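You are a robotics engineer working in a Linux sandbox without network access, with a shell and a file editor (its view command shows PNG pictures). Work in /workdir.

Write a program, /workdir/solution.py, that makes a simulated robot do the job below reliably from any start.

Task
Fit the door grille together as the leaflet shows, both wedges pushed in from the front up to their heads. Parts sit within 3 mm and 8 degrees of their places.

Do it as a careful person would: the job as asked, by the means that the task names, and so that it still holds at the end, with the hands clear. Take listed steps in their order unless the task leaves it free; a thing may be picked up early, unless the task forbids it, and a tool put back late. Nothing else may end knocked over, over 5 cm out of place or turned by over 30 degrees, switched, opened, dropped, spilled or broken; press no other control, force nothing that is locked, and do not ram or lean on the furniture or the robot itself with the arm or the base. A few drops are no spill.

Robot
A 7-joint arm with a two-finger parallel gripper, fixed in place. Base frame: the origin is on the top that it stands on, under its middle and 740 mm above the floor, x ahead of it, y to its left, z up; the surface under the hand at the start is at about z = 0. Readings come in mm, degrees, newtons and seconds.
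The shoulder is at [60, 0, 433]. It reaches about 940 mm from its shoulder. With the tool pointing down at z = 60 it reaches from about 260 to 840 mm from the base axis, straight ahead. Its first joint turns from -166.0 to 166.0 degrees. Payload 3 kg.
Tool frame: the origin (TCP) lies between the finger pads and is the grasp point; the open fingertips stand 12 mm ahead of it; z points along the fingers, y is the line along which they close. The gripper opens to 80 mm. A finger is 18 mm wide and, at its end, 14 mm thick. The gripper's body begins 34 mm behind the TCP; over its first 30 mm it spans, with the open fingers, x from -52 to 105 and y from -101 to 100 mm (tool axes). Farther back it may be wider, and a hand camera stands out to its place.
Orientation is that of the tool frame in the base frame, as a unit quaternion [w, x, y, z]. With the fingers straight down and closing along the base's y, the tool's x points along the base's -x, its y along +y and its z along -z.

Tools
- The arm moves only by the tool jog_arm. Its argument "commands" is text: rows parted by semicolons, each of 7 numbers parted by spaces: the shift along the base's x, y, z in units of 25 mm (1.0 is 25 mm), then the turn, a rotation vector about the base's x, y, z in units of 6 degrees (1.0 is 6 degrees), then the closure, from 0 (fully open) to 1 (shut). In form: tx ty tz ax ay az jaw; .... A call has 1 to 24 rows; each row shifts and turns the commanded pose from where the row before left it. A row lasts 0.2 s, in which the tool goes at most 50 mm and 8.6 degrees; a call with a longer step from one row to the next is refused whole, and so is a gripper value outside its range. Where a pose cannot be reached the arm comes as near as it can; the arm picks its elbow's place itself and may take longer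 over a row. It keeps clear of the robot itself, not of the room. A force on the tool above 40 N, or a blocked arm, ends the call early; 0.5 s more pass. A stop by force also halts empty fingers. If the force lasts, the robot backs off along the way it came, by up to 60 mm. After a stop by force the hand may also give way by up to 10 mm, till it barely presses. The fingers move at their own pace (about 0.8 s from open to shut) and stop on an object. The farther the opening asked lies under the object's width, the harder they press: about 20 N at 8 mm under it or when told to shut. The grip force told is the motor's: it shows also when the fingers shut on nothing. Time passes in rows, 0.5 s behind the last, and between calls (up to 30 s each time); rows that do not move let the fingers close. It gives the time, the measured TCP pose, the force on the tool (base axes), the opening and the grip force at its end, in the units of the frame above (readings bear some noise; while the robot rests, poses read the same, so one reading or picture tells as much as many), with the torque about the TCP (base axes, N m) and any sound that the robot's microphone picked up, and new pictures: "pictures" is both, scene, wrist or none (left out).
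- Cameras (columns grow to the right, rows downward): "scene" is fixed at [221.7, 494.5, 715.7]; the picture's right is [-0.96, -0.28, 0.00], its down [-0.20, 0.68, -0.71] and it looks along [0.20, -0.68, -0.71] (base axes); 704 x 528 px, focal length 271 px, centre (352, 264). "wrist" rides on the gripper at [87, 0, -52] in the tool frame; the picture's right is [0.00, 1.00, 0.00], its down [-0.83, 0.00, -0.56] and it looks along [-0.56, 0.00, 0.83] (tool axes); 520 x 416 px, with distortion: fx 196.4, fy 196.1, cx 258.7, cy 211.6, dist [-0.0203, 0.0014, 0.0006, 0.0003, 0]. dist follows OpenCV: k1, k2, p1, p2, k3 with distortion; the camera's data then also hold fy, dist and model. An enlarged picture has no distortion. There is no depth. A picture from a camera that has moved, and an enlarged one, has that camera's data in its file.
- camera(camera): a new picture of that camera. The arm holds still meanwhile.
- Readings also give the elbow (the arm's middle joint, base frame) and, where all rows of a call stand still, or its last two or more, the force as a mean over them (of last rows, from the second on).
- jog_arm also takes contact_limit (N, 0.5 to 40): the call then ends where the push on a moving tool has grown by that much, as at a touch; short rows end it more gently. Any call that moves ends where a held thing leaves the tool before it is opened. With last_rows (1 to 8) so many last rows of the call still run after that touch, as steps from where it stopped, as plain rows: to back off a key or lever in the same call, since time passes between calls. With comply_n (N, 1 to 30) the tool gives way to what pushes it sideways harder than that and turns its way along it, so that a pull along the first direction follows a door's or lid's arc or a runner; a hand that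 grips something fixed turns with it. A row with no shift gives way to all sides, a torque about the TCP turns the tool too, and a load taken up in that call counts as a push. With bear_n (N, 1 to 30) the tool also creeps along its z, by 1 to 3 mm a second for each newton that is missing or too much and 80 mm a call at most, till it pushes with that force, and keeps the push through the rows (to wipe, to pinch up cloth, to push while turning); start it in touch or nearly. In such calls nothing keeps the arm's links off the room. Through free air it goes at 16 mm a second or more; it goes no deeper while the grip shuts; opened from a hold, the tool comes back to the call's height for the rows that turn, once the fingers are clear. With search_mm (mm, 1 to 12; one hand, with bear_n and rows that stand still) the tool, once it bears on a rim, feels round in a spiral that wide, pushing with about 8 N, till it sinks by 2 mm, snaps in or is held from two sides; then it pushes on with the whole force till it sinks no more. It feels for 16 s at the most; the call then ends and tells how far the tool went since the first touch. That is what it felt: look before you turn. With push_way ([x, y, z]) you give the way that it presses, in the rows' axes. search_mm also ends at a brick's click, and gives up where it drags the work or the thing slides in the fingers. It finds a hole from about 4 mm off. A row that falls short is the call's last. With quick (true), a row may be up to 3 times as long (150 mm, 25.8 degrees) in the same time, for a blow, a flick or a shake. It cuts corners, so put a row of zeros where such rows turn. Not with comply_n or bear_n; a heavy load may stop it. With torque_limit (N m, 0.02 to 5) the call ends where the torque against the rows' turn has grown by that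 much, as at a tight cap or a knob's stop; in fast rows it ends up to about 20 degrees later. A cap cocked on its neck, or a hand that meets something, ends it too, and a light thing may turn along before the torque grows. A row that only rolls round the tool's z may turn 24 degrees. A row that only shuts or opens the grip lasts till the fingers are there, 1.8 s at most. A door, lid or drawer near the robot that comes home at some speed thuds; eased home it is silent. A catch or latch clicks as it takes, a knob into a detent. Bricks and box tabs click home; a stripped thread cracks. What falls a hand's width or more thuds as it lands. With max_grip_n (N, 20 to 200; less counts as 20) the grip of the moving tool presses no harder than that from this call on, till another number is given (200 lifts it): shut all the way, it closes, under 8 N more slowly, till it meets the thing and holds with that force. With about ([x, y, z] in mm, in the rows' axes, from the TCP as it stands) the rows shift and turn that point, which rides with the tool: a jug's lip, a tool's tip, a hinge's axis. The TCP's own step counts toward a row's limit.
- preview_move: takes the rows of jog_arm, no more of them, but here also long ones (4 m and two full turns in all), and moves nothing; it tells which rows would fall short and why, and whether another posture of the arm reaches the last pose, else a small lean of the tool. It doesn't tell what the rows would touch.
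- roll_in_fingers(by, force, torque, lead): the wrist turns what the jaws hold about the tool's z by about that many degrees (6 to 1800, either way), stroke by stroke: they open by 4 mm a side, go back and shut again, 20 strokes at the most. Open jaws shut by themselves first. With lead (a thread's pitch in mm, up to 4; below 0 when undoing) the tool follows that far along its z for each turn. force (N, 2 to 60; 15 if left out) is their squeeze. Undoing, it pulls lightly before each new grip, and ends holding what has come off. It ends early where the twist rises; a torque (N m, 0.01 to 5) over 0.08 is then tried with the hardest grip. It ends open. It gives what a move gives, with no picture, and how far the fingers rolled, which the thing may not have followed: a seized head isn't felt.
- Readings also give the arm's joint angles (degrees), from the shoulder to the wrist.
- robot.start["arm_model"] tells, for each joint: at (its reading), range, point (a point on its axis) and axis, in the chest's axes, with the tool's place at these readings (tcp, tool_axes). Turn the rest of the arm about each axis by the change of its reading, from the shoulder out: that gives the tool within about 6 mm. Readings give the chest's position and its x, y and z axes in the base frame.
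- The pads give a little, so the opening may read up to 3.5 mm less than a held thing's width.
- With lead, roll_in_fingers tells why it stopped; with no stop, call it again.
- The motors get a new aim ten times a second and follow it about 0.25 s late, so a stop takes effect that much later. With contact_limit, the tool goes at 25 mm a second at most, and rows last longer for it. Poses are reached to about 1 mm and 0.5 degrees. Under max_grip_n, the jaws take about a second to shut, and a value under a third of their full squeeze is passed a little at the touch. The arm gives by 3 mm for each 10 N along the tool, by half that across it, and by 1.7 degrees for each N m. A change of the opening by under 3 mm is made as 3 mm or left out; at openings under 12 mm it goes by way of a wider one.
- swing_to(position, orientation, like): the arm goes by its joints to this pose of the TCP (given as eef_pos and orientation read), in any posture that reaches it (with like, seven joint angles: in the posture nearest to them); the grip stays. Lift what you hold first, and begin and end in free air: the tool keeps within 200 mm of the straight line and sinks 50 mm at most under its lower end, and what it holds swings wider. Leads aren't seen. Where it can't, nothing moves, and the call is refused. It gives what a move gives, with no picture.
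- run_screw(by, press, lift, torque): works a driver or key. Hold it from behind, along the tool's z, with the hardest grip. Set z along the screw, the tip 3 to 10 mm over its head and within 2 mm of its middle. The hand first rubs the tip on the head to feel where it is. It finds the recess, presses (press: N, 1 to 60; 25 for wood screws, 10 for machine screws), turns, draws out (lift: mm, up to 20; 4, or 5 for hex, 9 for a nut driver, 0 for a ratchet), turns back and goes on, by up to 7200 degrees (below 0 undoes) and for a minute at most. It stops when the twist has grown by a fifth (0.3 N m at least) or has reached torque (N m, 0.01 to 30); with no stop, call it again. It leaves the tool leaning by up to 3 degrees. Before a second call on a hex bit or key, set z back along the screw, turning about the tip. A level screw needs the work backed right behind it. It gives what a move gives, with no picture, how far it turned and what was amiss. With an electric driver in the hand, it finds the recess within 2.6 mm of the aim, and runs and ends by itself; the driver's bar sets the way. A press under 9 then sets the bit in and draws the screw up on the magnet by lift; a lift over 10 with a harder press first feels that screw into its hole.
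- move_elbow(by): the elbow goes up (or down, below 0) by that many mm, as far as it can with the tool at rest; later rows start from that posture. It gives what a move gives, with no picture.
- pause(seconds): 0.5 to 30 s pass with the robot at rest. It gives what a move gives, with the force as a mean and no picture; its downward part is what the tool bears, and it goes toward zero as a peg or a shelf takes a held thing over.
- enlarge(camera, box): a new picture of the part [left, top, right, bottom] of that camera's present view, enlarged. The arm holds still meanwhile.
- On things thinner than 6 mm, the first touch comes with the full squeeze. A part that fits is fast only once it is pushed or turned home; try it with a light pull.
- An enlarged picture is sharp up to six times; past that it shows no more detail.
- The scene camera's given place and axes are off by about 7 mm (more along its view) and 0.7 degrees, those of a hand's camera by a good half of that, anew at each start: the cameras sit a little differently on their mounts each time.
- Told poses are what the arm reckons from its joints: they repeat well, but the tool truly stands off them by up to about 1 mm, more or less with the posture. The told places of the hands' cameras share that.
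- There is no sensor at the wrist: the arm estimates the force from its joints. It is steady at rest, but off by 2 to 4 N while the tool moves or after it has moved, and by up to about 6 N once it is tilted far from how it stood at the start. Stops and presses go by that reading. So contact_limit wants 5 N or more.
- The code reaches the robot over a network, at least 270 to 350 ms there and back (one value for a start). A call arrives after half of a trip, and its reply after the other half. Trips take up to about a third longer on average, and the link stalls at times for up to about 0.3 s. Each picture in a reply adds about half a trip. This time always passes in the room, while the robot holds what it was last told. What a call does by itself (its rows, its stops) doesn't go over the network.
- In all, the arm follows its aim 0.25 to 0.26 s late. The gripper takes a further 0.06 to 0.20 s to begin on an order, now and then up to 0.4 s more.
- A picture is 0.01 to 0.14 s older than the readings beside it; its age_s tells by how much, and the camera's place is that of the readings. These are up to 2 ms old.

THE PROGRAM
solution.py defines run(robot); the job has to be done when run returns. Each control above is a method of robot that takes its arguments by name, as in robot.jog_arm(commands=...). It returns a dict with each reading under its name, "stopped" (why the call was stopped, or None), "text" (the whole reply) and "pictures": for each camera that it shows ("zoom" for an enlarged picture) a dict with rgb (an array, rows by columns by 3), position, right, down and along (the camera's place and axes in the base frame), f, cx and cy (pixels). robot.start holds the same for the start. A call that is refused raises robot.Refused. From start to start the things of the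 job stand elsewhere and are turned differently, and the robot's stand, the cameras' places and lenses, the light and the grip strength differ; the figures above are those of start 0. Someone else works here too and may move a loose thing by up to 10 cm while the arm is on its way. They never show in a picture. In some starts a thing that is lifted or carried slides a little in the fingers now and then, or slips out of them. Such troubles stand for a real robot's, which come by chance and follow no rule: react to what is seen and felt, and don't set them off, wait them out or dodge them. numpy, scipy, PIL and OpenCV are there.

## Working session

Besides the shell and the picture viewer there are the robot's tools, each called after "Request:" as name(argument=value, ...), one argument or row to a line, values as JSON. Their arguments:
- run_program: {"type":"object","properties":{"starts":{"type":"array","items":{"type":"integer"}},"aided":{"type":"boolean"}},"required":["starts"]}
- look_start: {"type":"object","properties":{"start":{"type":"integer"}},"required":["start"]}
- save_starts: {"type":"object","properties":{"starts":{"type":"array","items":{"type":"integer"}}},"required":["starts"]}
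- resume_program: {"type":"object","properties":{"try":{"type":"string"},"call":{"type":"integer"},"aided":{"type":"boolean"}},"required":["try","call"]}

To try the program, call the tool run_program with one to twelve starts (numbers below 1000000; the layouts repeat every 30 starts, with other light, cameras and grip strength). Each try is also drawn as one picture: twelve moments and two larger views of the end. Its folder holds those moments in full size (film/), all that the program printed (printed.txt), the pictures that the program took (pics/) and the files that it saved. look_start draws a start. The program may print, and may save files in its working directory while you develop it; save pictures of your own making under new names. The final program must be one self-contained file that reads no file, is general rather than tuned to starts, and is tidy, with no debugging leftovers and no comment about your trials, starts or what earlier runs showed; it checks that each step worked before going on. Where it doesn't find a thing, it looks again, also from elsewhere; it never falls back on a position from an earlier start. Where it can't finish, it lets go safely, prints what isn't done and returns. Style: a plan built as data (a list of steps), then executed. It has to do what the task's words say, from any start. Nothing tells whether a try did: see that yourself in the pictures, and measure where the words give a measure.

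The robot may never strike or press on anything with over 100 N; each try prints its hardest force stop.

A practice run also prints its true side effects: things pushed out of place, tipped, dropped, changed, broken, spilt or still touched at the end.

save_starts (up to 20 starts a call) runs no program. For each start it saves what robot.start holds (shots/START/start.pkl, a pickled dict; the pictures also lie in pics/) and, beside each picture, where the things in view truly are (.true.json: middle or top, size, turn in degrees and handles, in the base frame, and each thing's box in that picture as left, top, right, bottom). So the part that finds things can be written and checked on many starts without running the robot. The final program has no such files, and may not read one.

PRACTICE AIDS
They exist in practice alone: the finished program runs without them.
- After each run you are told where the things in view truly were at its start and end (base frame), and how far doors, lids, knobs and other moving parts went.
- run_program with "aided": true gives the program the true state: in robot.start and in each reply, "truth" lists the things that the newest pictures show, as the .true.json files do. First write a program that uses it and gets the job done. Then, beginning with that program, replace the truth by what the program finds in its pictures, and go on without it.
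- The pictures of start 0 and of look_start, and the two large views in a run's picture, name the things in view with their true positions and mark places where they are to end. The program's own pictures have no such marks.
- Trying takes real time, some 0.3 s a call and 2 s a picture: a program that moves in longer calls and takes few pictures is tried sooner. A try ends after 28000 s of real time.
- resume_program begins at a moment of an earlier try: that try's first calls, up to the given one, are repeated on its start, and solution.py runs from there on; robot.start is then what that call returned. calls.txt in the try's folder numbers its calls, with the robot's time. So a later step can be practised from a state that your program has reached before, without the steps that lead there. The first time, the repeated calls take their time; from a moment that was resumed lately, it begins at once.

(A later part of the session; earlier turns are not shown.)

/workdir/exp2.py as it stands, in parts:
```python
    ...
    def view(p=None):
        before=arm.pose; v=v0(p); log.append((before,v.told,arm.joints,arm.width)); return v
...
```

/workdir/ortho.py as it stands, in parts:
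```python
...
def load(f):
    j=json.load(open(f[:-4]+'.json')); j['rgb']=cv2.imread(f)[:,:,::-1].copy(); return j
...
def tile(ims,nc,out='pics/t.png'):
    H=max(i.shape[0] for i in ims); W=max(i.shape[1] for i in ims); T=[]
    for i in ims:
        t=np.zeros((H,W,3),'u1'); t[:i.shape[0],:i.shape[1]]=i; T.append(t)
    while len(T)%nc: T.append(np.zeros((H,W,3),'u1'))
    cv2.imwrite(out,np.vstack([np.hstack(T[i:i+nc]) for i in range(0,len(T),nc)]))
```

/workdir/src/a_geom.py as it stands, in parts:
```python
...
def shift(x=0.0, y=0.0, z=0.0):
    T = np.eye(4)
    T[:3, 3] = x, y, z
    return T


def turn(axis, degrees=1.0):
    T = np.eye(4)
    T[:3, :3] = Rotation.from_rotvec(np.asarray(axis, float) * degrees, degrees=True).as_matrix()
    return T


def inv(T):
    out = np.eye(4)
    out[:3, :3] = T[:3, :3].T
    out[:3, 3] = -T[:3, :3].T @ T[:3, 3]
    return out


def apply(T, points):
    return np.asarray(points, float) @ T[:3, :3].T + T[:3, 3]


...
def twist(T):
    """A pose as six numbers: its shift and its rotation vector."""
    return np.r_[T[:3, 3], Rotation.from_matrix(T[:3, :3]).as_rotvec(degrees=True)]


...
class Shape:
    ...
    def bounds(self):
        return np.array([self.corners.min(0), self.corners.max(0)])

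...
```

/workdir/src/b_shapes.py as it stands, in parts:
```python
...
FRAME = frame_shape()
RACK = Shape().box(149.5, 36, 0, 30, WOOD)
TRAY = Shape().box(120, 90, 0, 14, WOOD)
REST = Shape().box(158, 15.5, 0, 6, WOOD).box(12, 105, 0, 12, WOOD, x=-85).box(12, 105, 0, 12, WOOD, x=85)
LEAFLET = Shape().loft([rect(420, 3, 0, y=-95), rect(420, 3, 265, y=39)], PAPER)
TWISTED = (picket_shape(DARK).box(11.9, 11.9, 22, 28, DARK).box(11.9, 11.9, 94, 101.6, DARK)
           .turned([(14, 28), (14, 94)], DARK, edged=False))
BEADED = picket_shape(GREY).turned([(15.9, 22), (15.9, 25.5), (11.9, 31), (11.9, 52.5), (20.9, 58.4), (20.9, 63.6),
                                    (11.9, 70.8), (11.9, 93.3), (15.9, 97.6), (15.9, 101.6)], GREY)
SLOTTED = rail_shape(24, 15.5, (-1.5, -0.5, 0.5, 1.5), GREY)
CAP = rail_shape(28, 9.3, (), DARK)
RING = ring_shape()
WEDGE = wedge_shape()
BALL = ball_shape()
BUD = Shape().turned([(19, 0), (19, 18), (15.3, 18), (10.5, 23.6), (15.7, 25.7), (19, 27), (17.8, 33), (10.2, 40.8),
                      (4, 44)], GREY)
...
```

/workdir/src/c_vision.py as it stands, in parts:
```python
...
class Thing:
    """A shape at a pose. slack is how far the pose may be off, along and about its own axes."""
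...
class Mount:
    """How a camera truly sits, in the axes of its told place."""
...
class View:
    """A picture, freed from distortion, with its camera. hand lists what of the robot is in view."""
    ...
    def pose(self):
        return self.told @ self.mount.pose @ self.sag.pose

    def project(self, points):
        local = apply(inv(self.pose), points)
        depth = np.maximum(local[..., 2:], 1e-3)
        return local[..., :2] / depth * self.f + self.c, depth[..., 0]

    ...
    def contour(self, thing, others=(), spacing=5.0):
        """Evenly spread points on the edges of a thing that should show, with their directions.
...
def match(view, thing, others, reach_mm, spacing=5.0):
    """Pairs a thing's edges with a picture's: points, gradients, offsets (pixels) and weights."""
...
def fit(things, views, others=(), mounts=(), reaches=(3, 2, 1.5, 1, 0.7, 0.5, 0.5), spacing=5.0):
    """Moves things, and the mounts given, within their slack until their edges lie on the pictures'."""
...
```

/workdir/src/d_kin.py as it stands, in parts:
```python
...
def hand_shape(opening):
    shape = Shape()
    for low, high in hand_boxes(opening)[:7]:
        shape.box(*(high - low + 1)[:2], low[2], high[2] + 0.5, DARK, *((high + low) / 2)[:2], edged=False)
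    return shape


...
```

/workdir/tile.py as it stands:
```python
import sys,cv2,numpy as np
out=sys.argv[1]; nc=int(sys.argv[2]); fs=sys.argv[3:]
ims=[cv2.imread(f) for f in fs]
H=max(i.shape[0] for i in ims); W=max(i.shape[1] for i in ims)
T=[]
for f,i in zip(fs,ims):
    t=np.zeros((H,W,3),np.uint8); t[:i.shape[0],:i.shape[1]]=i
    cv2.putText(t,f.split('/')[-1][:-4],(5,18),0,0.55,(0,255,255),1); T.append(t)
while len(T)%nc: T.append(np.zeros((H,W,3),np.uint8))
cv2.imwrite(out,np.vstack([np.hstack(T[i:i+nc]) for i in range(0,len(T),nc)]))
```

Request:
run_program(
  starts=[0,2,3,4,5,7,9,11,12,14,15,18],
  aided=true,
)

```text
start 0: the program ran to its end; ended at 47 s after 41 calls; force stops 0; side effects: none; picture: runs/012_start0/film.png
truly, at the start (base frame, mm): twisted picket middle [815.0, 10.0, 95.0], turned 180.0 degrees; ball finial middle [476.0, -41.0, 21.0], turned 157.0 degrees; beaded picket middle [705.0, 10.0, 95.0], turned -180.0 degrees; bud finial middle [239.0, 275.0, 22.0], turned -32.0 degrees; twisted picket middle [760.0, 10.0, 95.0], turned 180.0 degrees; ball finial middle [270.0, 67.0, 21.0], turned 71.0 degrees; copper ring middle [790.0, 170.0, 29.0], turned 180.0 degrees; copper ring middle [790.0, 110.0, 29.0], turned 180.0 degrees; copper ring middle [710.0, 170.0, 29.0], turned 180.0 degrees; copper ring middle [710.0, 110.0, 29.0], turned 180.0 degrees; slotted rail middle [449.0, 153.0, 16.0], turned 179.0 degrees; cap rail middle [470.0, 207.0, 16.0], turned 180.0 degrees; brass wedge middle [301.0, 255.0, 10.0], turned 179.0 degrees; brass wedge middle [190.0, 153.0, 10.0], turned -168.0 degrees; leaflet middle [570.0, -242.0, 133.0], turned 179.0 degrees
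truly, at the end (base frame, mm): twisted picket middle [815.0, 10.0, 95.0], turned 180.0 degrees; ball finial middle [476.0, -41.0, 21.0], turned 157.0 degrees; beaded picket middle [705.0, 10.0, 95.0], turned -180.0 degrees; bud finial middle [239.0, 275.0, 22.0], turned -32.0 degrees; twisted picket middle [760.0, 10.0, 95.0], turned 180.0 degrees; ball finial middle [270.0, 67.0, 21.0], turned 71.0 degrees; copper ring middle [790.0, 170.0, 29.0], turned 180.0 degrees; copper ring middle [790.0, 110.0, 29.0], turned 180.0 degrees; copper ring middle [710.0, 170.0, 29.0], turned 180.0 degrees; copper ring middle [710.0, 110.0, 29.0], turned 180.0 degrees; slotted rail middle [449.0, 153.0, 16.0], turned 179.0 degrees; cap rail middle [470.0, 207.0, 16.0], turned 180.0 degrees; brass wedge middle [301.0, 255.0, 10.0], turned 179.0 degrees; brass wedge middle [190.0, 153.0, 10.0], turned -168.0 degrees
noik

start 2: the program ran to its end; ended at 46 s after 41 calls; force stops 0; side effects: none; picture: runs/012_start2/film.png
truly, at the start (base frame, mm): twisted picket middle [815.0, -190.0, 95.0], turned 180.0 degrees; ball finial middle [535.0, -258.0, 21.0], turned -45.0 degrees; beaded picket middle [705.0, -190.0, 95.0], turned -180.0 degrees; bud finial middle [286.0, -76.0, 22.0], turned -146.0 degrees; twisted picket middle [760.0, -190.0, 95.0], turned 180.0 degrees; ball finial middle [367.0, -284.0, 21.0], turned 134.0 degrees; copper ring middle [790.0, -30.0, 29.0], turned 180.0 degrees; copper ring middle [790.0, -90.0, 29.0], turned 180.0 degrees; copper ring middle [710.0, -30.0, 29.0], turned 180.0 degrees; copper ring middle [710.0, -90.0, 29.0], turned 180.0 degrees; slotted rail middle [483.0, -88.0, 11.0], turned 178.0 degrees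; cap rail middle [470.0, 7.0, 16.0], turned 180.0 degrees; brass wedge middle [417.0, 69.0, 10.0], turned -42.0 degrees; brass wedge middle [208.0, -76.0, 10.0], turned 164.0 degrees; leaflet middle [539.0, -423.0, 133.0], turned -179.0 degrees; dust mask middle [-5.0, -440.0, 32.0], turned 171.0 degrees
truly, at the end (base frame, mm): twisted picket middle [815.0, -190.0, 95.0], turned 180.0 degrees; ball finial middle [535.0, -258.0, 21.0], turned -45.0 degrees; beaded picket middle [705.0, -190.0, 95.0], turned -180.0 degrees; bud finial middle [286.0, -76.0, 22.0], turned -146.0 degrees; twisted picket middle [760.0, -190.0, 95.0], turned 180.0 degrees; ball finial middle [367.0, -284.0, 21.0], turned 134.0 degrees; copper ring middle [790.0, -30.0, 29.0], turned 180.0 degrees; copper ring middle [790.0, -90.0, 29.0], turned 180.0 degrees; copper ring middle [710.0, -30.0, 29.0], turned 180.0 degrees; copper ring middle [710.0, -90.0, 29.0], turned 180.0 degrees; slotted rail middle [483.0, -88.0, 11.0], turned 178.0 degrees; cap rail middle [470.0, 7.0, 16.0], turned 180.0 degrees; brass wedge middle [417.0, 69.0, 10.0], turned -42.0 degrees; brass wedge middle [208.0, -76.0, 10.0], turned 164.0 degrees
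noik

start 3: the program ran to its end; ended at 47 s after 41 calls; force stops 0; side effects: none; picture: runs/012_start3/film.png
truly, at the start (base frame, mm): twisted picket middle [10.0, -815.0, 95.0], turned 90.0 degrees; ball finial middle [96.0, -269.0, 21.0], turned 143.0 degrees; beaded picket middle [10.0, -705.0, 95.0], turned 90.0 degrees; bud finial middle [-10.0, -392.0, 22.0], turned 40.0 degrees; twisted picket middle [10.0, -760.0, 95.0], turned 90.0 degrees; ball finial middle [-22.0, -296.0, 21.0], turned -168.0 degrees; copper ring middle [170.0, -790.0, 29.0], turned 90.0 degrees; copper ring middle [110.0, -790.0, 29.0], turned 90.0 degrees; copper ring middle [170.0, -710.0, 29.0], turned 90.0 degrees; copper ring middle [110.0, -710.0, 29.0], turned 90.0 degrees; slotted rail middle [128.0, -447.0, 16.0], turned 88.0 degrees; cap rail middle [207.0, -470.0, 16.0], turned 90.0 degrees; brass wedge middle [222.0, -220.0, 10.0], turned 99.0 degrees; brass wedge middle [236.0, -271.0, 10.0], turned 59.0 degrees; leaflet middle [-242.0, -528.0, 133.0], turned 97.0 degrees
truly, at the end (base frame, mm): twisted picket middle [10.0, -815.0, 95.0], turned 90.0 degrees; ball finial middle [96.0, -269.0, 21.0], turned 143.0 degrees; beaded picket middle [10.0, -705.0, 95.0], turned 90.0 degrees; bud finial middle [-10.0, -392.0, 22.0], turned 40.0 degrees; twisted picket middle [10.0, -760.0, 95.0], turned 90.0 degrees; ball finial middle [-22.0, -296.0, 21.0], turned -168.0 degrees; copper ring middle [170.0, -790.0, 29.0], turned 90.0 degrees; copper ring middle [110.0, -790.0, 29.0], turned 90.0 degrees; copper ring middle [170.0, -710.0, 29.0], turned 90.0 degrees; copper ring middle [110.0, -710.0, 29.0], turned 90.0 degrees; slotted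 rail middle [128.0, -447.0, 16.0], turned 88.0 degrees; cap rail middle [207.0, -470.0, 16.0], turned 90.0 degrees; brass wedge middle [222.0, -220.0, 10.0], turned 99.0 degrees; brass wedge middle [236.0, -271.0, 10.0], turned 59.0 degrees
noik

start 4: the program ran to its end; ended at 49 s after 41 calls; force stops 0; side effects: none; picture: runs/012_start4/film.png
truly, at the start (base frame, mm): twisted picket middle [815.0, -190.0, 95.0], turned 180.0 degrees; ball finial middle [405.0, -102.0, 21.0], turned 116.0 degrees; beaded picket middle [705.0, -190.0, 95.0], turned -180.0 degrees; bud finial middle [199.0, -262.0, 22.0], turned -11.0 degrees; twisted picket middle [760.0, -190.0, 95.0], turned 180.0 degrees; ball finial middle [361.0, 63.0, 21.0], turned -52.0 degrees; copper ring middle [790.0, -30.0, 29.0], turned 180.0 degrees; copper ring middle [790.0, -90.0, 29.0], turned 180.0 degrees; copper ring middle [710.0, -30.0, 29.0], turned 180.0 degrees; copper ring middle [710.0, -90.0, 29.0], turned 180.0 degrees; slotted rail middle [450.0, -48.0, 16.0], turned -179.0 degrees; cap rail middle [470.0, 7.0, 16.0], turned 180.0 degrees; brass wedge middle [278.0, -62.0, 10.0], turned -156.0 degrees; brass wedge middle [193.0, 53.0, 10.0], turned 162.0 degrees
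truly, at the end (base frame, mm): twisted picket middle [815.0, -190.0, 95.0], turned 180.0 degrees; ball finial middle [405.0, -102.0, 21.0], turned 116.0 degrees; beaded picket middle [705.0, -190.0, 95.0], turned -180.0 degrees; bud finial middle [199.0, -262.0, 22.0], turned -11.0 degrees; twisted picket middle [760.0, -190.0, 95.0], turned 180.0 degrees; ball finial middle [361.0, 63.0, 21.0], turned -52.0 degrees; copper ring middle [790.0, -30.0, 29.0], turned 180.0 degrees; copper ring middle [790.0, -90.0, 29.0], turned 180.0 degrees; copper ring middle [710.0, -30.0, 29.0], turned 180.0 degrees; copper ring middle [710.0, -90.0, 29.0], turned 180.0 degrees; slotted rail middle [450.0, -48.0, 16.0], turned -179.0 degrees; cap rail middle [470.0, 7.0, 16.0], turned 180.0 degrees; brass wedge middle [278.0, -62.0, 10.0], turned -156.0 degrees; brass wedge middle [193.0, 53.0, 10.0], turned 162.0 degrees
noik

start 5: the program ran to its end; ended at 47 s after 41 calls; force stops 0; side effects: none; picture: runs/012_start5/film.png
truly, at the start (base frame, mm): twisted picket middle [442.0, -711.0, 95.0], turned 135.0 degrees; ball finial middle [150.0, -516.0, 21.0], turned -57.0 degrees; beaded picket middle [364.0, -633.0, 95.0], turned 135.0 degrees; bud finial middle [52.0, -292.0, 22.0], turned 74.0 degrees; twisted picket middle [403.0, -672.0, 95.0], turned 135.0 degrees; ball finial middle [192.0, -117.0, 21.0], turned -92.0 degrees; copper ring middle [537.0, -580.0, 29.0], turned 135.0 degrees; copper ring middle [495.0, -622.0, 29.0], turned 135.0 degrees; copper ring middle [481.0, -523.0, 29.0], turned 135.0 degrees; copper ring middle [438.0, -566.0, 29.0], turned 135.0 degrees; slotted rail middle [303.0, -387.0, 16.0], turned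 139.0 degrees; cap rail middle [337.0, -327.0, 16.0], turned 135.0 degrees; brass wedge middle [161.0, -191.0, 10.0], turned 109.0 degrees; brass wedge middle [172.0, -77.0, 10.0], turned 144.0 degrees
truly, at the end (base frame, mm): twisted picket middle [442.0, -711.0, 95.0], turned 135.0 degrees; ball finial middle [150.0, -516.0, 21.0], turned -57.0 degrees; beaded picket middle [364.0, -633.0, 95.0], turned 135.0 degrees; bud finial middle [52.0, -292.0, 22.0], turned 74.0 degrees; twisted picket middle [403.0, -672.0, 95.0], turned 135.0 degrees; ball finial middle [192.0, -117.0, 21.0], turned -92.0 degrees; copper ring middle [537.0, -580.0, 29.0], turned 135.0 degrees; copper ring middle [495.0, -622.0, 29.0], turned 135.0 degrees; copper ring middle [481.0, -523.0, 29.0], turned 135.0 degrees; copper ring middle [438.0, -566.0, 29.0], turned 135.0 degrees; slotted rail middle [303.0, -387.0, 16.0], turned 139.0 degrees; cap rail middle [337.0, -327.0, 16.0], turned 135.0 degrees; brass wedge middle [161.0, -191.0, 10.0], turned 109.0 degrees; brass wedge middle [172.0, -77.0, 10.0], turned 144.0 degrees
noik

start 7: the program ran to its end; ended at 46 s after 41 calls; force stops 0; side effects: none; picture: runs/012_start7/film.png
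truly, at the start (base frame, mm): twisted picket middle [815.0, 10.0, 95.0], turned 180.0 degrees; ball finial middle [469.0, -10.0, 21.0], turned -39.0 degrees; beaded picket middle [705.0, 10.0, 95.0], turned -180.0 degrees; bud finial middle [274.0, 19.0, 22.0], turned -63.0 degrees; twisted picket middle [760.0, 10.0, 95.0], turned 180.0 degrees; ball finial middle [176.0, 7.0, 21.0], turned 178.0 degrees; copper ring middle [790.0, 170.0, 29.0], turned 180.0 degrees; copper ring middle [790.0, 110.0, 29.0], turned 180.0 degrees; copper ring middle [710.0, 170.0, 29.0], turned 180.0 degrees; copper ring middle [710.0, 110.0, 29.0], turned 180.0 degrees; slotted rail middle [414.0, 117.0, 11.0], turned -179.0 degrees; cap rail middle [470.0, 207.0, 16.0], turned 180.0 degrees; brass wedge middle [309.0, 203.0, 10.0], turned 148.0 degrees; brass wedge middle [199.0, 196.0, 10.0], turned -174.0 degrees; leaflet middle [585.0, -186.0, 133.0], turned 175.0 degrees
truly, at the end (base frame, mm): twisted picket middle [815.0, 10.0, 95.0], turned 180.0 degrees; ball finial middle [469.0, -10.0, 21.0], turned -39.0 degrees; beaded picket middle [705.0, 10.0, 95.0], turned -180.0 degrees; bud finial middle [274.0, 19.0, 22.0], turned -63.0 degrees; twisted picket middle [760.0, 10.0, 95.0], turned 180.0 degrees; ball finial middle [176.0, 7.0, 21.0], turned 178.0 degrees; copper ring middle [790.0, 170.0, 29.0], turned 180.0 degrees; copper ring middle [790.0, 110.0, 29.0], turned 180.0 degrees; copper ring middle [710.0, 170.0, 29.0], turned 180.0 degrees; copper ring middle [710.0, 110.0, 29.0], turned 180.0 degrees; slotted rail middle [414.0, 117.0, 11.0], turned -179.0 degrees; cap rail middle [470.0, 207.0, 16.0], turned 180.0 degrees; brass wedge middle [309.0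, 203.0, 10.0], turned 148.0 degrees; brass wedge middle [199.0, 196.0, 10.0], turned -174.0 degrees
noik

start 9: the program ran to its end; ended at 46 s after 41 calls; force stops 0; side effects: none; picture: runs/012_start9/film.png
truly, at the start (base frame, mm): twisted picket middle [513.0, -640.0, 95.0], turned 135.0 degrees; ball finial middle [423.0, -154.0, 21.0], turned -145.0 degrees; beaded picket middle [435.0, -562.0, 95.0], turned 135.0 degrees; bud finial middle [277.0, -67.0, 22.0], turned -84.0 degrees; twisted picket middle [474.0, -601.0, 95.0], turned 135.0 degrees; ball finial middle [50.0, -277.0, 21.0], turned -30.0 degrees; copper ring middle [608.0, -509.0, 29.0], turned 135.0 degrees; copper ring middle [566.0, -551.0, 29.0], turned 135.0 degrees; copper ring middle [552.0, -452.0, 29.0], turned 135.0 degrees; copper ring middle [509.0, -495.0, 29.0], turned 135.0 degrees; slotted rail middle [353.0, -338.0, 10.0], turned 134.0 degrees; cap rail middle [408.0, -257.0, 16.0], turned 135.0 degrees; brass wedge middle [355.0, -127.0, 10.0], turned -12.0 degrees; brass wedge middle [207.0, -169.0, 10.0], turned 112.0 degrees; leaflet middle [21.0, -487.0, 133.0], turned 130.0 degrees
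truly, at the end (base frame, mm): twisted picket middle [513.0, -640.0, 95.0], turned 135.0 degrees; ball finial middle [423.0, -154.0, 21.0], turned -145.0 degrees; beaded picket middle [435.0, -562.0, 95.0], turned 135.0 degrees; bud finial middle [277.0, -67.0, 22.0], turned -84.0 degrees; twisted picket middle [474.0, -601.0, 95.0], turned 135.0 degrees; ball finial middle [50.0, -277.0, 21.0], turned -30.0 degrees; copper ring middle [608.0, -509.0, 29.0], turned 135.0 degrees; copper ring middle [566.0, -551.0, 29.0], turned 135.0 degrees; copper ring middle [552.0, -452.0, 29.0], turned 135.0 degrees; copper ring middle [509.0, -495.0, 29.0], turned 135.0 degrees; slotted rail middle [353.0, -338.0, 10.0], turned 134.0 degrees; cap rail middle [408.0, -257.0, 16.0], turned 135.0 degrees; brass wedge middle [355.0, -127.0, 10.0], turned -12.0 degrees; brass wedge middle [207.0, -169.0, 10.0], turned 112.0 degrees
noik

start 11: the program ran to its end; ended at 50 s after 41 calls; force stops 0; side effects: none; picture: runs/012_start11/film.png
truly, at the start (base frame, mm): twisted picket middle [442.0, -710.0, 95.0], turned 135.0 degrees; ball finial middle [200.0, -212.0, 21.0], turned 120.0 degrees; beaded picket middle [364.0, -633.0, 95.0], turned 135.0 degrees; bud finial middle [21.0, -332.0, 22.0], turned 124.0 degrees; twisted picket middle [403.0, -672.0, 95.0], turned 135.0 degrees; ball finial middle [23.0, -395.0, 21.0], turned -98.0 degrees; copper ring middle [538.0, -580.0, 29.0], turned 135.0 degrees; copper ring middle [495.0, -622.0, 29.0], turned 135.0 degrees; copper ring middle [481.0, -523.0, 29.0], turned 135.0 degrees; copper ring middle [439.0, -566.0, 29.0], turned 135.0 degrees; slotted rail middle [276.0, -368.0, 16.0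], turned 145.0 degrees; cap rail middle [337.0, -327.0, 16.0], turned 135.0 degrees; brass wedge middle [166.0, -177.0, 10.0], turned 122.0 degrees; brass wedge middle [21.0, -189.0, 10.0], turned 152.0 degrees; leaflet middle [2.0, -621.0, 133.0], turned 141.0 degrees
truly, at the end (base frame, mm): twisted picket middle [442.0, -710.0, 95.0], turned 135.0 degrees; ball finial middle [200.0, -212.0, 21.0], turned 120.0 degrees; beaded picket middle [364.0, -633.0, 95.0], turned 135.0 degrees; bud finial middle [21.0, -332.0, 22.0], turned 124.0 degrees; twisted picket middle [403.0, -672.0, 95.0], turned 135.0 degrees; ball finial middle [23.0, -395.0, 21.0], turned -98.0 degrees; copper ring middle [538.0, -580.0, 29.0], turned 135.0 degrees; copper ring middle [495.0, -622.0, 29.0], turned 135.0 degrees; copper ring middle [481.0, -523.0, 29.0], turned 135.0 degrees; copper ring middle [439.0, -566.0, 29.0], turned 135.0 degrees; slotted rail middle [276.0, -368.0, 16.0], turned 145.0 degrees; cap rail middle [337.0, -327.0, 16.0], turned 135.0 degrees; brass wedge middle [166.0, -177.0, 10.0], turned 122.0 degrees; brass wedge middle [21.0, -189.0, 10.0], turned 152.0 degrees
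noik

start 12: the program ran to its end; ended at 38 s after 35 calls; force stops 0; side effects: none; picture: runs/012_start12/film.png
truly, at the start (base frame, mm): twisted picket middle [765.0, -40.0, 95.0], turned 180.0 degrees; ball finial middle [276.0, -82.0, 21.0], turned -29.0 degrees; beaded picket middle [655.0, -40.0, 95.0], turned 180.0 degrees; bud finial middle [390.0, -53.0, 22.0], turned -164.0 degrees; twisted picket middle [710.0, -40.0, 95.0], turned 180.0 degrees; ball finial middle [253.0, 111.0, 21.0], turned 162.0 degrees; copper ring middle [740.0, 120.0, 29.0], turned 180.0 degrees; copper ring middle [740.0, 60.0, 29.0], turned 180.0 degrees; copper ring middle [660.0, 120.0, 29.0], turned 180.0 degrees; copper ring middle [660.0, 60.0, 29.0], turned 180.0 degrees; slotted rail middle [419.0, 79.0, 16.0], turned -179.0 degrees; cap rail middle [420.0, 157.0, 16.0], turned 180.0 degrees; brass wedge middle [209.0, 178.0, 10.0], turned 177.0 degrees; brass wedge middle [252.0, 173.0, 10.0], turned -141.0 degrees; leaflet middle [305.0, -265.0, 133.0], turned -167.0 degrees
truly, at the end (base frame, mm): twisted picket middle [765.0, -40.0, 95.0], turned 180.0 degrees; ball finial middle [276.0, -82.0, 21.0], turned -29.0 degrees; beaded picket middle [655.0, -40.0, 95.0], turned 180.0 degrees; bud finial middle [390.0, -53.0, 22.0], turned -164.0 degrees; twisted picket middle [710.0, -40.0, 95.0], turned 180.0 degrees; ball finial middle [253.0, 111.0, 21.0], turned 162.0 degrees; copper ring middle [740.0, 120.0, 29.0], turned 180.0 degrees; copper ring middle [740.0, 60.0, 29.0], turned 180.0 degrees; copper ring middle [660.0, 120.0, 29.0], turned 180.0 degrees; copper ring middle [660.0, 60.0, 29.0], turned 180.0 degrees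; slotted rail middle [419.0, 79.0, 16.0], turned -179.0 degrees; cap rail middle [420.0, 157.0, 16.0], turned 180.0 degrees; brass wedge middle [209.0, 178.0, 10.0], turned 177.0 degrees; brass wedge middle [252.0, 173.0, 10.0], turned -141.0 degrees
noik
noik
noik

start 14: the program ran to its end; ended at 50 s after 41 calls; force stops 0; side effects: none; picture: runs/012_start14/film.png
truly, at the start (base frame, mm): twisted picket middle [640.0, 513.0, 95.0], turned -135.0 degrees; ball finial middle [372.0, 219.0, 21.0], turned -3.0 degrees; beaded picket middle [562.0, 435.0, 95.0], turned -135.0 degrees; bud finial middle [334.0, 135.0, 22.0], turned -62.0 degrees; twisted picket middle [601.0, 474.0, 95.0], turned -135.0 degrees; ball finial middle [210.0, 102.0, 21.0], turned 85.0 degrees; copper ring middle [509.0, 608.0, 29.0], turned -135.0 degrees; copper ring middle [552.0, 566.0, 29.0], turned -135.0 degrees; copper ring middle [453.0, 551.0, 29.0], turned -135.0 degrees; copper ring middle [495.0, 509.0, 29.0], turned -135.0 degrees; slotted rail middle [294.0, 341.0, 16.0], turned -131.0 degrees; cap rail middle [257.0, 408.0, 16.0], turned -135.0 degrees; brass wedge middle [119.0, 278.0, 10.0], turned -171.0 degrees; brass wedge middle [167.0, 146.0, 10.0], turned -98.0 degrees
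truly, at the end (base frame, mm): twisted picket middle [640.0, 513.0, 95.0], turned -135.0 degrees; ball finial middle [372.0, 219.0, 21.0], turned -3.0 degrees; beaded picket middle [562.0, 435.0, 95.0], turned -135.0 degrees; bud finial middle [334.0, 135.0, 22.0], turned -62.0 degrees; twisted picket middle [601.0, 474.0, 95.0], turned -135.0 degrees; ball finial middle [210.0, 102.0, 21.0], turned 85.0 degrees; copper ring middle [509.0, 608.0, 29.0], turned -135.0 degrees; copper ring middle [552.0, 566.0, 29.0], turned -135.0 degrees; copper ring middle [453.0, 551.0, 29.0], turned -135.0 degrees; copper ring middle [495.0, 509.0, 29.0], turned -135.0 degrees; slotted rail middle [294.0, 341.0, 16.0], turned -131.0 degrees; cap rail middle [257.0, 408.0, 16.0], turned -135.0 degrees; brass wedge middle [119.0, 278.0, 10.0], turned -171.0 degrees; brass wedge middle [167.0, 146.0, 10.0], turned -98.0 degrees
noik

start 15: the program ran to its end; ended at 45 s after 41 calls; force stops 0; side effects: none; picture: runs/012_start15/film.png
truly, at the start (base frame, mm): twisted picket middle [815.0, 10.0, 95.0], turned 180.0 degrees; ball finial middle [232.0, -86.0, 21.0], turned -44.0 degrees; beaded picket middle [705.0, 10.0, 95.0], turned -180.0 degrees; bud finial middle [489.0, -74.0, 22.0], turned -44.0 degrees; twisted picket middle [760.0, 10.0, 95.0], turned 180.0 degrees; ball finial middle [379.0, -61.0, 21.0], turned -36.0 degrees; copper ring middle [790.0, 170.0, 29.0], turned 180.0 degrees; copper ring middle [790.0, 110.0, 29.0], turned 180.0 degrees; copper ring middle [710.0, 170.0, 29.0], turned 180.0 degrees; copper ring middle [710.0, 110.0, 29.0], turned 180.0 degrees; slotted rail middle [399.0, 126.0, 15.0], turned -176.0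 degrees; cap rail middle [470.0, 207.0, 16.0], turned 180.0 degrees; brass wedge middle [237.0, 252.0, 10.0], turned 143.0 degrees; brass wedge middle [218.0, 159.0, 10.0], turned 162.0 degrees
truly, at the end (base frame, mm): twisted picket middle [815.0, 10.0, 95.0], turned 180.0 degrees; ball finial middle [232.0, -86.0, 21.0], turned -44.0 degrees; beaded picket middle [705.0, 10.0, 95.0], turned -180.0 degrees; bud finial middle [489.0, -74.0, 22.0], turned -44.0 degrees; twisted picket middle [760.0, 10.0, 95.0], turned 180.0 degrees; ball finial middle [379.0, -61.0, 21.0], turned -36.0 degrees; copper ring middle [790.0, 170.0, 29.0], turned 180.0 degrees; copper ring middle [790.0, 110.0, 29.0], turned 180.0 degrees; copper ring middle [710.0, 170.0, 29.0], turned 180.0 degrees; copper ring middle [710.0, 110.0, 29.0], turned 180.0 degrees; slotted rail middle [399.0, 126.0, 15.0], turned -176.0 degrees; cap rail middle [470.0, 207.0, 16.0], turned 180.0 degrees; brass wedge middle [237.0, 252.0, 10.0], turned 143.0 degrees; brass wedge middle [218.0, 159.0, 10.0], turned 162.0 degrees
noik

start 18: the program ran to its end; ended at 50 s after 41 calls; force stops 0; side effects: none; picture: runs/012_start18/film.png
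truly, at the start (base frame, mm): twisted picket middle [442.0, -710.0, 95.0], turned 135.0 degrees; ball finial middle [119.0, -453.0, 21.0], turned -141.0 degrees; beaded picket middle [364.0, -633.0, 95.0], turned 135.0 degrees; bud finial middle [10.0, -301.0, 22.0], turned 110.0 degrees; twisted picket middle [403.0, -672.0, 95.0], turned 135.0 degrees; ball finial middle [113.0, -211.0, 21.0], turned -107.0 degrees; copper ring middle [538.0, -580.0, 29.0], turned 135.0 degrees; copper ring middle [495.0, -622.0, 29.0], turned 135.0 degrees; copper ring middle [481.0, -523.0, 29.0], turned 135.0 degrees; copper ring middle [439.0, -566.0, 29.0], turned 135.0 degrees; slotted rail middle [292.0, -372.0, 16.0], turned 135.0 degrees; cap rail middle [334.0, -332.0, 16.0], turned 133.0 degrees; brass wedge middle [242.0, -204.0, 10.0], turned 103.0 degrees; brass wedge middle [34.0, -158.0, 10.0], turned 104.0 degrees; leaflet middle [8.0, -592.0, 133.0], turned 149.0 degrees
truly, at the end (base frame, mm): twisted picket middle [442.0, -710.0, 95.0], turned 135.0 degrees; ball finial middle [119.0, -453.0, 21.0], turned -141.0 degrees; beaded picket middle [364.0, -633.0, 95.0], turned 135.0 degrees; bud finial middle [10.0, -301.0, 22.0], turned 110.0 degrees; twisted picket middle [403.0, -672.0, 95.0], turned 135.0 degrees; ball finial middle [113.0, -211.0, 21.0], turned -107.0 degrees; copper ring middle [538.0, -580.0, 29.0], turned 135.0 degrees; copper ring middle [495.0, -622.0, 29.0], turned 135.0 degrees; copper ring middle [481.0, -523.0, 29.0], turned 135.0 degrees; copper ring middle [439.0, -566.0, 29.0], turned 135.0 degrees; slotted rail middle [292.0, -372.0, 16.0], turned 135.0 degrees; cap rail middle [334.0, -332.0, 16.0], turned 133.0 degrees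; brass wedge middle [242.0, -204.0, 10.0], turned 103.0 degrees; brass wedge middle [34.0, -158.0, 10.0], turned 104.0 degrees
noik
```

```bash
cd /workdir; python tile.py pics/t.png 4 $(for s in 3 5 11 18 14 7 0 15; do ls runs/012_start$s/pics/*wrist.png | tail -1; done)
```

```text
(no output)
```

View /workdir/pics/t.png

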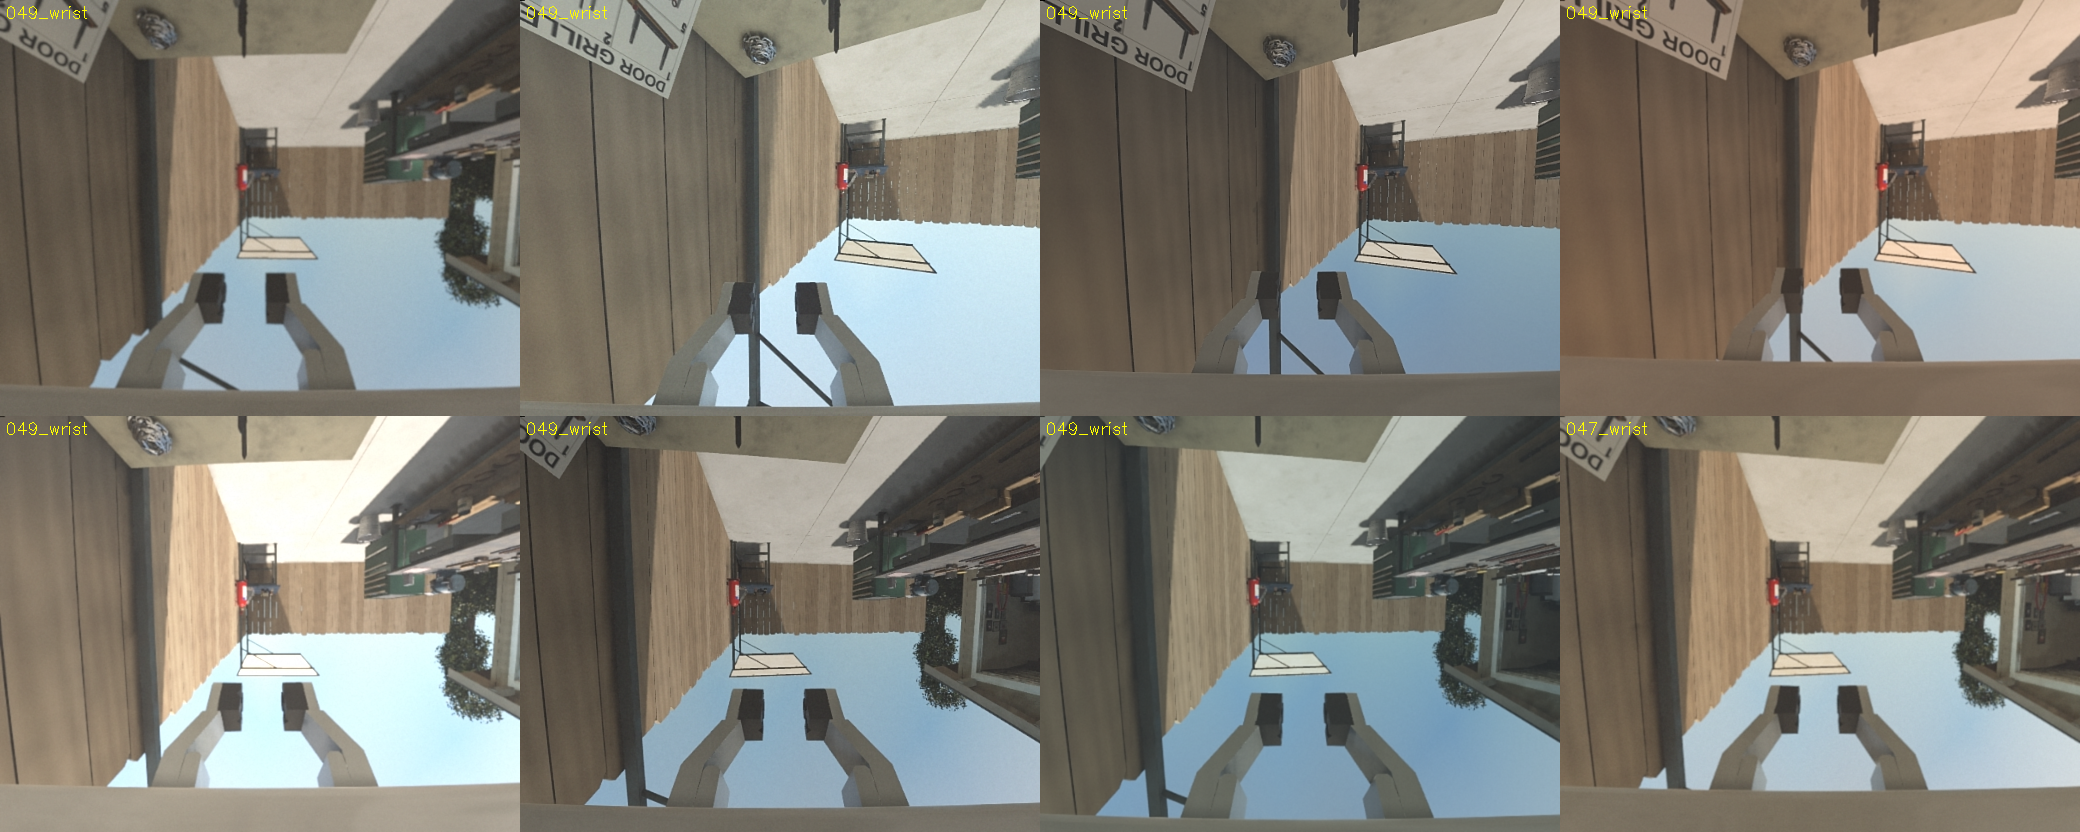

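```bash
cd /workdir
cat > dev.py <<'EOF'
import json,glob,sys,pickle,time,os
for _f in sorted(glob.glob('/workdir/src/*.py')): exec(compile(open(_f).read(),_f,'exec'))
from ortho import load,tile,ortho
np.set_printoptions(precision=2,suppress=True,linewidth=180)
def overlay(view,things,gain=1.5,sc=1,spacing=3,others=(),col=(0,255,0)):
    im=np.clip(255*(view.rgb[:,:,::-1]/255.*gain)**0.8,0,255).astype('u1')
    im=cv2.resize(im,None,fx=sc,fy=sc,interpolation=cv2.INTER_CUBIC)
    for t in things:
        P,D,r=view.contour(t,[o for o in (*things,*others) if o is not t],spacing/sc)
        px=(view.project(apply(t.pose,P))[0]+0.5)*sc-0.5
        for p in px: im[int(round(p[1])),int(round(p[0]))]=col
    return im
def label(im,s):
    cv2.putText(im,str(s),(5,18),0,0.55,(0,255,255),1); return im
SH={'twisted picket':TWISTED,'beaded picket':BEADED,'slotted rail':SLOTTED,'cap rail':CAP,'copper ring':RING,'brass wedge':WEDGE,'ball finial':BALL,'bud finial':BUD,'leaflet':LEAFLET}
def truth(s):
    T=json.load(open(f'/workdir/shots/{s%30}/pics/000_scene.true.json'))['things']
    out=[]
    for t in T:
        if t['name'] in SH:
            sh=SH[t['name']]; p=shift(*t['centre'][:2],t['centre'][2]-sh.bounds[1,2]/2)@turn(Z,t['yaw'])
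            if t['name']=='slotted rail' and t['tilt']>20: p=shift(*t['centre'])@turn(Z,t['yaw'])@turn(X,-t['tilt'])@shift(z=-4)
            out.append(Thing(t['name'],sh,p))
    b=[t for t in out if t.name=='beaded picket'][0]; F=shift(z=-8)@b.pose@shift(235,-35)
    return [Thing('frame',FRAME,F),Thing('rack',RACK,F@shift(-290,35)),Thing('tray',TRAY,F@shift(-280,-95)),Thing('rest',REST,F@shift(0,-131))]+out
DATA={int(d.split('start')[1]):d for d in glob.glob('/workdir/runs/01[12]_start*')}
def views_of(s,mount):
    d=DATA[s]; log,F=pickle.load(open(d+'/log.pkl','rb')); out=[]
    for f in sorted(glob.glob(d+'/pics/*.png')):
        if '000_' in f: continue
        v=View(load(f),mount); v.name=os.path.basename(f)[:-4]
        k=min(range(len(log)),key=lambda i:np.abs(log[i][1]-v.told).sum()+1e-6*i)
        v.tool=log[k][0]; v.width=log[k][3]; v.hand=[Thing('hand',hand_shape(v.width),v.tool)]; out.append(v)
    return out
EOF
python - <<'EOF'
from dev import *
for s in (0,3,5,14):
    log,F=pickle.load(open(DATA[s]+'/log.pkl','rb'))
    L=np.array([twist(inv(a)@b) for a,b,q,w in log]); print(s,L.mean(0),L.std(0))
    print([ (v.name,round(v.f[0])) for v in views_of(s,Mount((1,)*6))])
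EOF
```

```text
0 [ 86.2   -0.25 -52.23 -26.84 -26.76  87.04] [0.4  0.3  0.29 0.06 0.06 0.05]
[('003_wrist', 196), ('007_wrist', 196), ('008_zoom', 408), ('009_zoom', 409), ('010_zoom', 414), ('011_zoom', 414), ('015_wrist', 196), ('016_zoom', 408), ('017_zoom', 409), ('018_zoom', 414), ('019_zoom', 414), ('023_wrist', 196), ('024_zoom', 387), ('028_zoom', 440), ('031_zoom', 509), ('035_zoom', 432), ('039_zoom', 522), ('043_zoom', 314), ('045_zoom', 648), ('049_wrist', 196)]
3 [ 86.33  -0.28 -52.15 -26.77 -26.8   87.15] [0.37 0.34 0.31 0.06 0.04 0.05]
[('003_wrist', 196), ('007_wrist', 196), ('008_zoom', 408), ('009_zoom', 409), ('010_zoom', 414), ('011_zoom', 414), ('015_wrist', 196), ('016_zoom', 408), ('017_zoom', 409), ('018_zoom', 414), ('019_zoom', 414), ('023_wrist', 196), ('024_zoom', 387), ('028_zoom', 443), ('031_zoom', 516), ('035_zoom', 465), ('039_zoom', 511), ('042_zoom', 317), ('045_zoom', 654), ('049_wrist', 196)]
5 [ 86.22  -0.12 -52.27 -26.71 -26.75  87.09] [0.22 0.23 0.17 0.08 0.09 0.05]
[('003_wrist', 196), ('007_wrist', 196), ('008_zoom', 408), ('009_zoom', 409), ('010_zoom', 414), ('011_zoom', 414), ('015_wrist', 196), ('016_zoom', 408), ('017_zoom', 409), ('018_zoom', 414), ('019_zoom', 414), ('023_wrist', 196), ('024_zoom', 387), ('027_zoom', 450), ('031_zoom', 560), ('035_zoom', 597), ('039_zoom', 519), ('042_zoom', 314), ('045_zoom', 648), ('049_wrist', 196)]
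14 [ 86.43  -0.43 -52.21 -26.74 -26.81  87.08] [0.25 0.32 0.37 0.09 0.04 0.06]
[('003_wrist', 196), ('007_wrist', 196), ('008_zoom', 408), ('009_zoom', 409), ('010_zoom', 414), ('011_zoom', 414), ('015_wrist', 196), ('016_zoom', 408), ('017_zoom', 409), ('018_zoom', 414), ('019_zoom', 414), ('023_wrist', 196), ('024_zoom', 387), ('028_zoom', 442), ('031_zoom', 514), ('035_zoom', 464), ('039_zoom', 510), ('043_zoom', 314), ('045_zoom', 648), ('049_wrist', 196)]
```

```bash
cd /workdir; cat > cal1.py <<'EOF'
from dev import *
CAM=shift(86.3,-0.25,-52.2)@turn([-26.77,-26.78,87.09])
res={}; ims=[]
for s in sorted(DATA):
    M=Mount((4,4,4,.5,.5,.5)); vs=views_of(s,M); T=truth(s); F=T[0]; F.slack=(2,2,1,.1,.1,.3)
    cal=[v for v in vs if 'zoom' in v.name][-6:-2]; t=time.time()
    wide=[v for v in vs if 'wrist' in v.name][:4]
    fit([F],cal+wide,T[1:],[M],reaches=(12,10,8,8,6,6,4,4,3,2),spacing=6)
    sd=fit([F],cal,T[1:],[M],reaches=(2,1.5,1,1,.7,.7,.7))
    m0=twist(M.pose)
    for v in cal: v.sag.slack=(.3,.3,.3,.03,.03,.03)
    sd=fit([F],cal,T[1:],[M]+[v.sag for v in cal],reaches=(1,.7,.7,.7))
    r=[match(v,F,T[1:],1) for v in cal]; w=np.concatenate([x[3] for x in r]); o=np.concatenate([x[2] for x in r])
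    print(s,m0,twist(M.pose),'F',twist(inv(truth(s)[0].pose)@F.pose),'rms %.2f w %.2f'%(np.sqrt((w*o*o).sum()/w.sum()),w.mean()),'t %.1f'%(time.time()-t))
    res[s]=(M.pose,F.pose,[(twist(v.sag.pose),twist(inv(v.told)@v.tool@CAM)) for v in cal])
    ims.append(label(overlay(cal[1],[F]),s))
pickle.dump(res,open('cal1.pkl','wb')); tile(ims[:12],4)
A=np.array([x for r in res.values() for x in r[2]]); print('sag sd',A[:,0].std(0),'diff sd',A[:,1].std(0),'slope',(A[:,0]*A[:,1]).mean(0)/(A[:,1]**2).mean(0)); print(sd)
EOF
python cal1.py
```

```text
0 [-2.53  0.2   5.54  0.23 -0.05 -0.11] [-2.4   0.3   5.5   0.23 -0.07 -0.06] F [-1.16 -1.25 -0.72 -0.13  0.02  0.12] rms 0.48 w 0.51 t 1.5
2 [ 1.04 -3.81 -5.9  -0.1   0.19  0.18] [ 1.16 -3.74 -5.94 -0.1   0.18  0.24] F [-0.02 -0.04 -0.74  0.06 -0.05 -0.44] rms 0.51 w 0.49 t 1.5
3 [ 7.7   1.53  2.16  0.25 -0.31  0.06] [ 8.06  1.66  2.22  0.27 -0.36  0.17] F [-1.12  1.12 -0.35  0.06  0.08 -0.18] rms 0.49 w 0.49 t 1.5
4 [-4.99 -1.22 -5.85  0.37 -0.19 -0.04] [-4.51 -1.23 -5.86  0.37 -0.27  0.17] F [ 0.23  0.63  0.64  0.09  0.   -0.27] rms 0.50 w 0.48 t 1.5
5 [ 2.16 -3.11  1.95  0.35 -0.03  0.07] [ 2.24 -3.08  1.8   0.34 -0.04  0.12] F [ 0.71  0.24  0.02  0.03 -0.12 -0.27] rms 0.49 w 0.57 t 1.6
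7 [-2.76  1.52  3.47  0.24 -0.07 -0.02] [-2.5   1.61  3.45  0.25 -0.11  0.05] F [-0.7  -0.45 -0.75 -0.01  0.04  0.1 ] rms 0.48 w 0.56 t 1.5
9 [-0.48  2.54  3.56  0.42 -0.12  0.43] [-0.09  2.54  3.85  0.42 -0.17  0.58] F [-0.54 -0.41  0.71  0.02  0.03 -0.35] rms 0.50 w 0.53 t 1.5
11 [ 0.98  0.25 -5.3   0.47 -0.19  0.11] [ 1.11  0.37 -5.39  0.48 -0.2   0.18] F [-0.4   0.46  0.05  0.12 -0.01 -0.24] rms 0.50 w 0.51 t 1.6
12 [-0.82  5.05 -1.48  0.47  0.52 -0.13] [-0.59  5.07 -1.53  0.47  0.47 -0.13] F [ 0.95  1.66  0.1   0.16 -0.13  0.  ] rms 0.48 w 0.57 t 1.4
14 [-1.59  3.54 -0.86  0.36 -0.22  0.54] [-1.06  3.66 -0.75  0.37 -0.3   0.68] F [-0.55  2.35 -1.26  0.1  -0.07 -0.32] rms 0.48 w 0.53 t 1.4
15 [ 0.38  1.08 -2.9  -0.03 -0.07  0.09] [ 0.38  1.09 -2.9  -0.04 -0.07  0.08] F [ 0.19  0.84 -0.9   0.05 -0.05 -0.05] rms 0.49 w 0.51 t 1.3
16 [ 3.79 -1.39 -1.75 -0.01  0.07  0.06] [ 4.1  -1.36 -1.76 -0.01  0.03  0.15] F [-0.29 -0.23  0.4   0.05 -0.01  0.  ] rms 0.48 w 0.52 t 1.4
18 [-0.27  0.86 -9.35  0.49 -0.39  0.03] [-0.14  0.93 -9.41  0.49 -0.41  0.1 ] F [-0.61 -0.34 -0.74 -0.02  0.01 -0.26] rms 0.50 w 0.51 t 1.6
sag sd [0.05 0.05 0.09 0.01 0.01 0.01] diff sd [0.4  0.37 0.17 0.06 0.06 0.06] slope [-0.01  0.01  0.11 -0.01  0.03  0.01]
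[[0.21 0.2  0.73 0.02 0.03 0.14]
 [0.29 0.25 0.73 0.02 0.04 0.14]
 [0.24 0.26 0.26 0.03 0.03 0.03]
 [0.24 0.23 0.22 0.03 0.03 0.02]
 [0.24 0.24 0.22 0.03 0.03 0.02]
 [0.26 0.26 0.22 0.03 0.03 0.02]]
```

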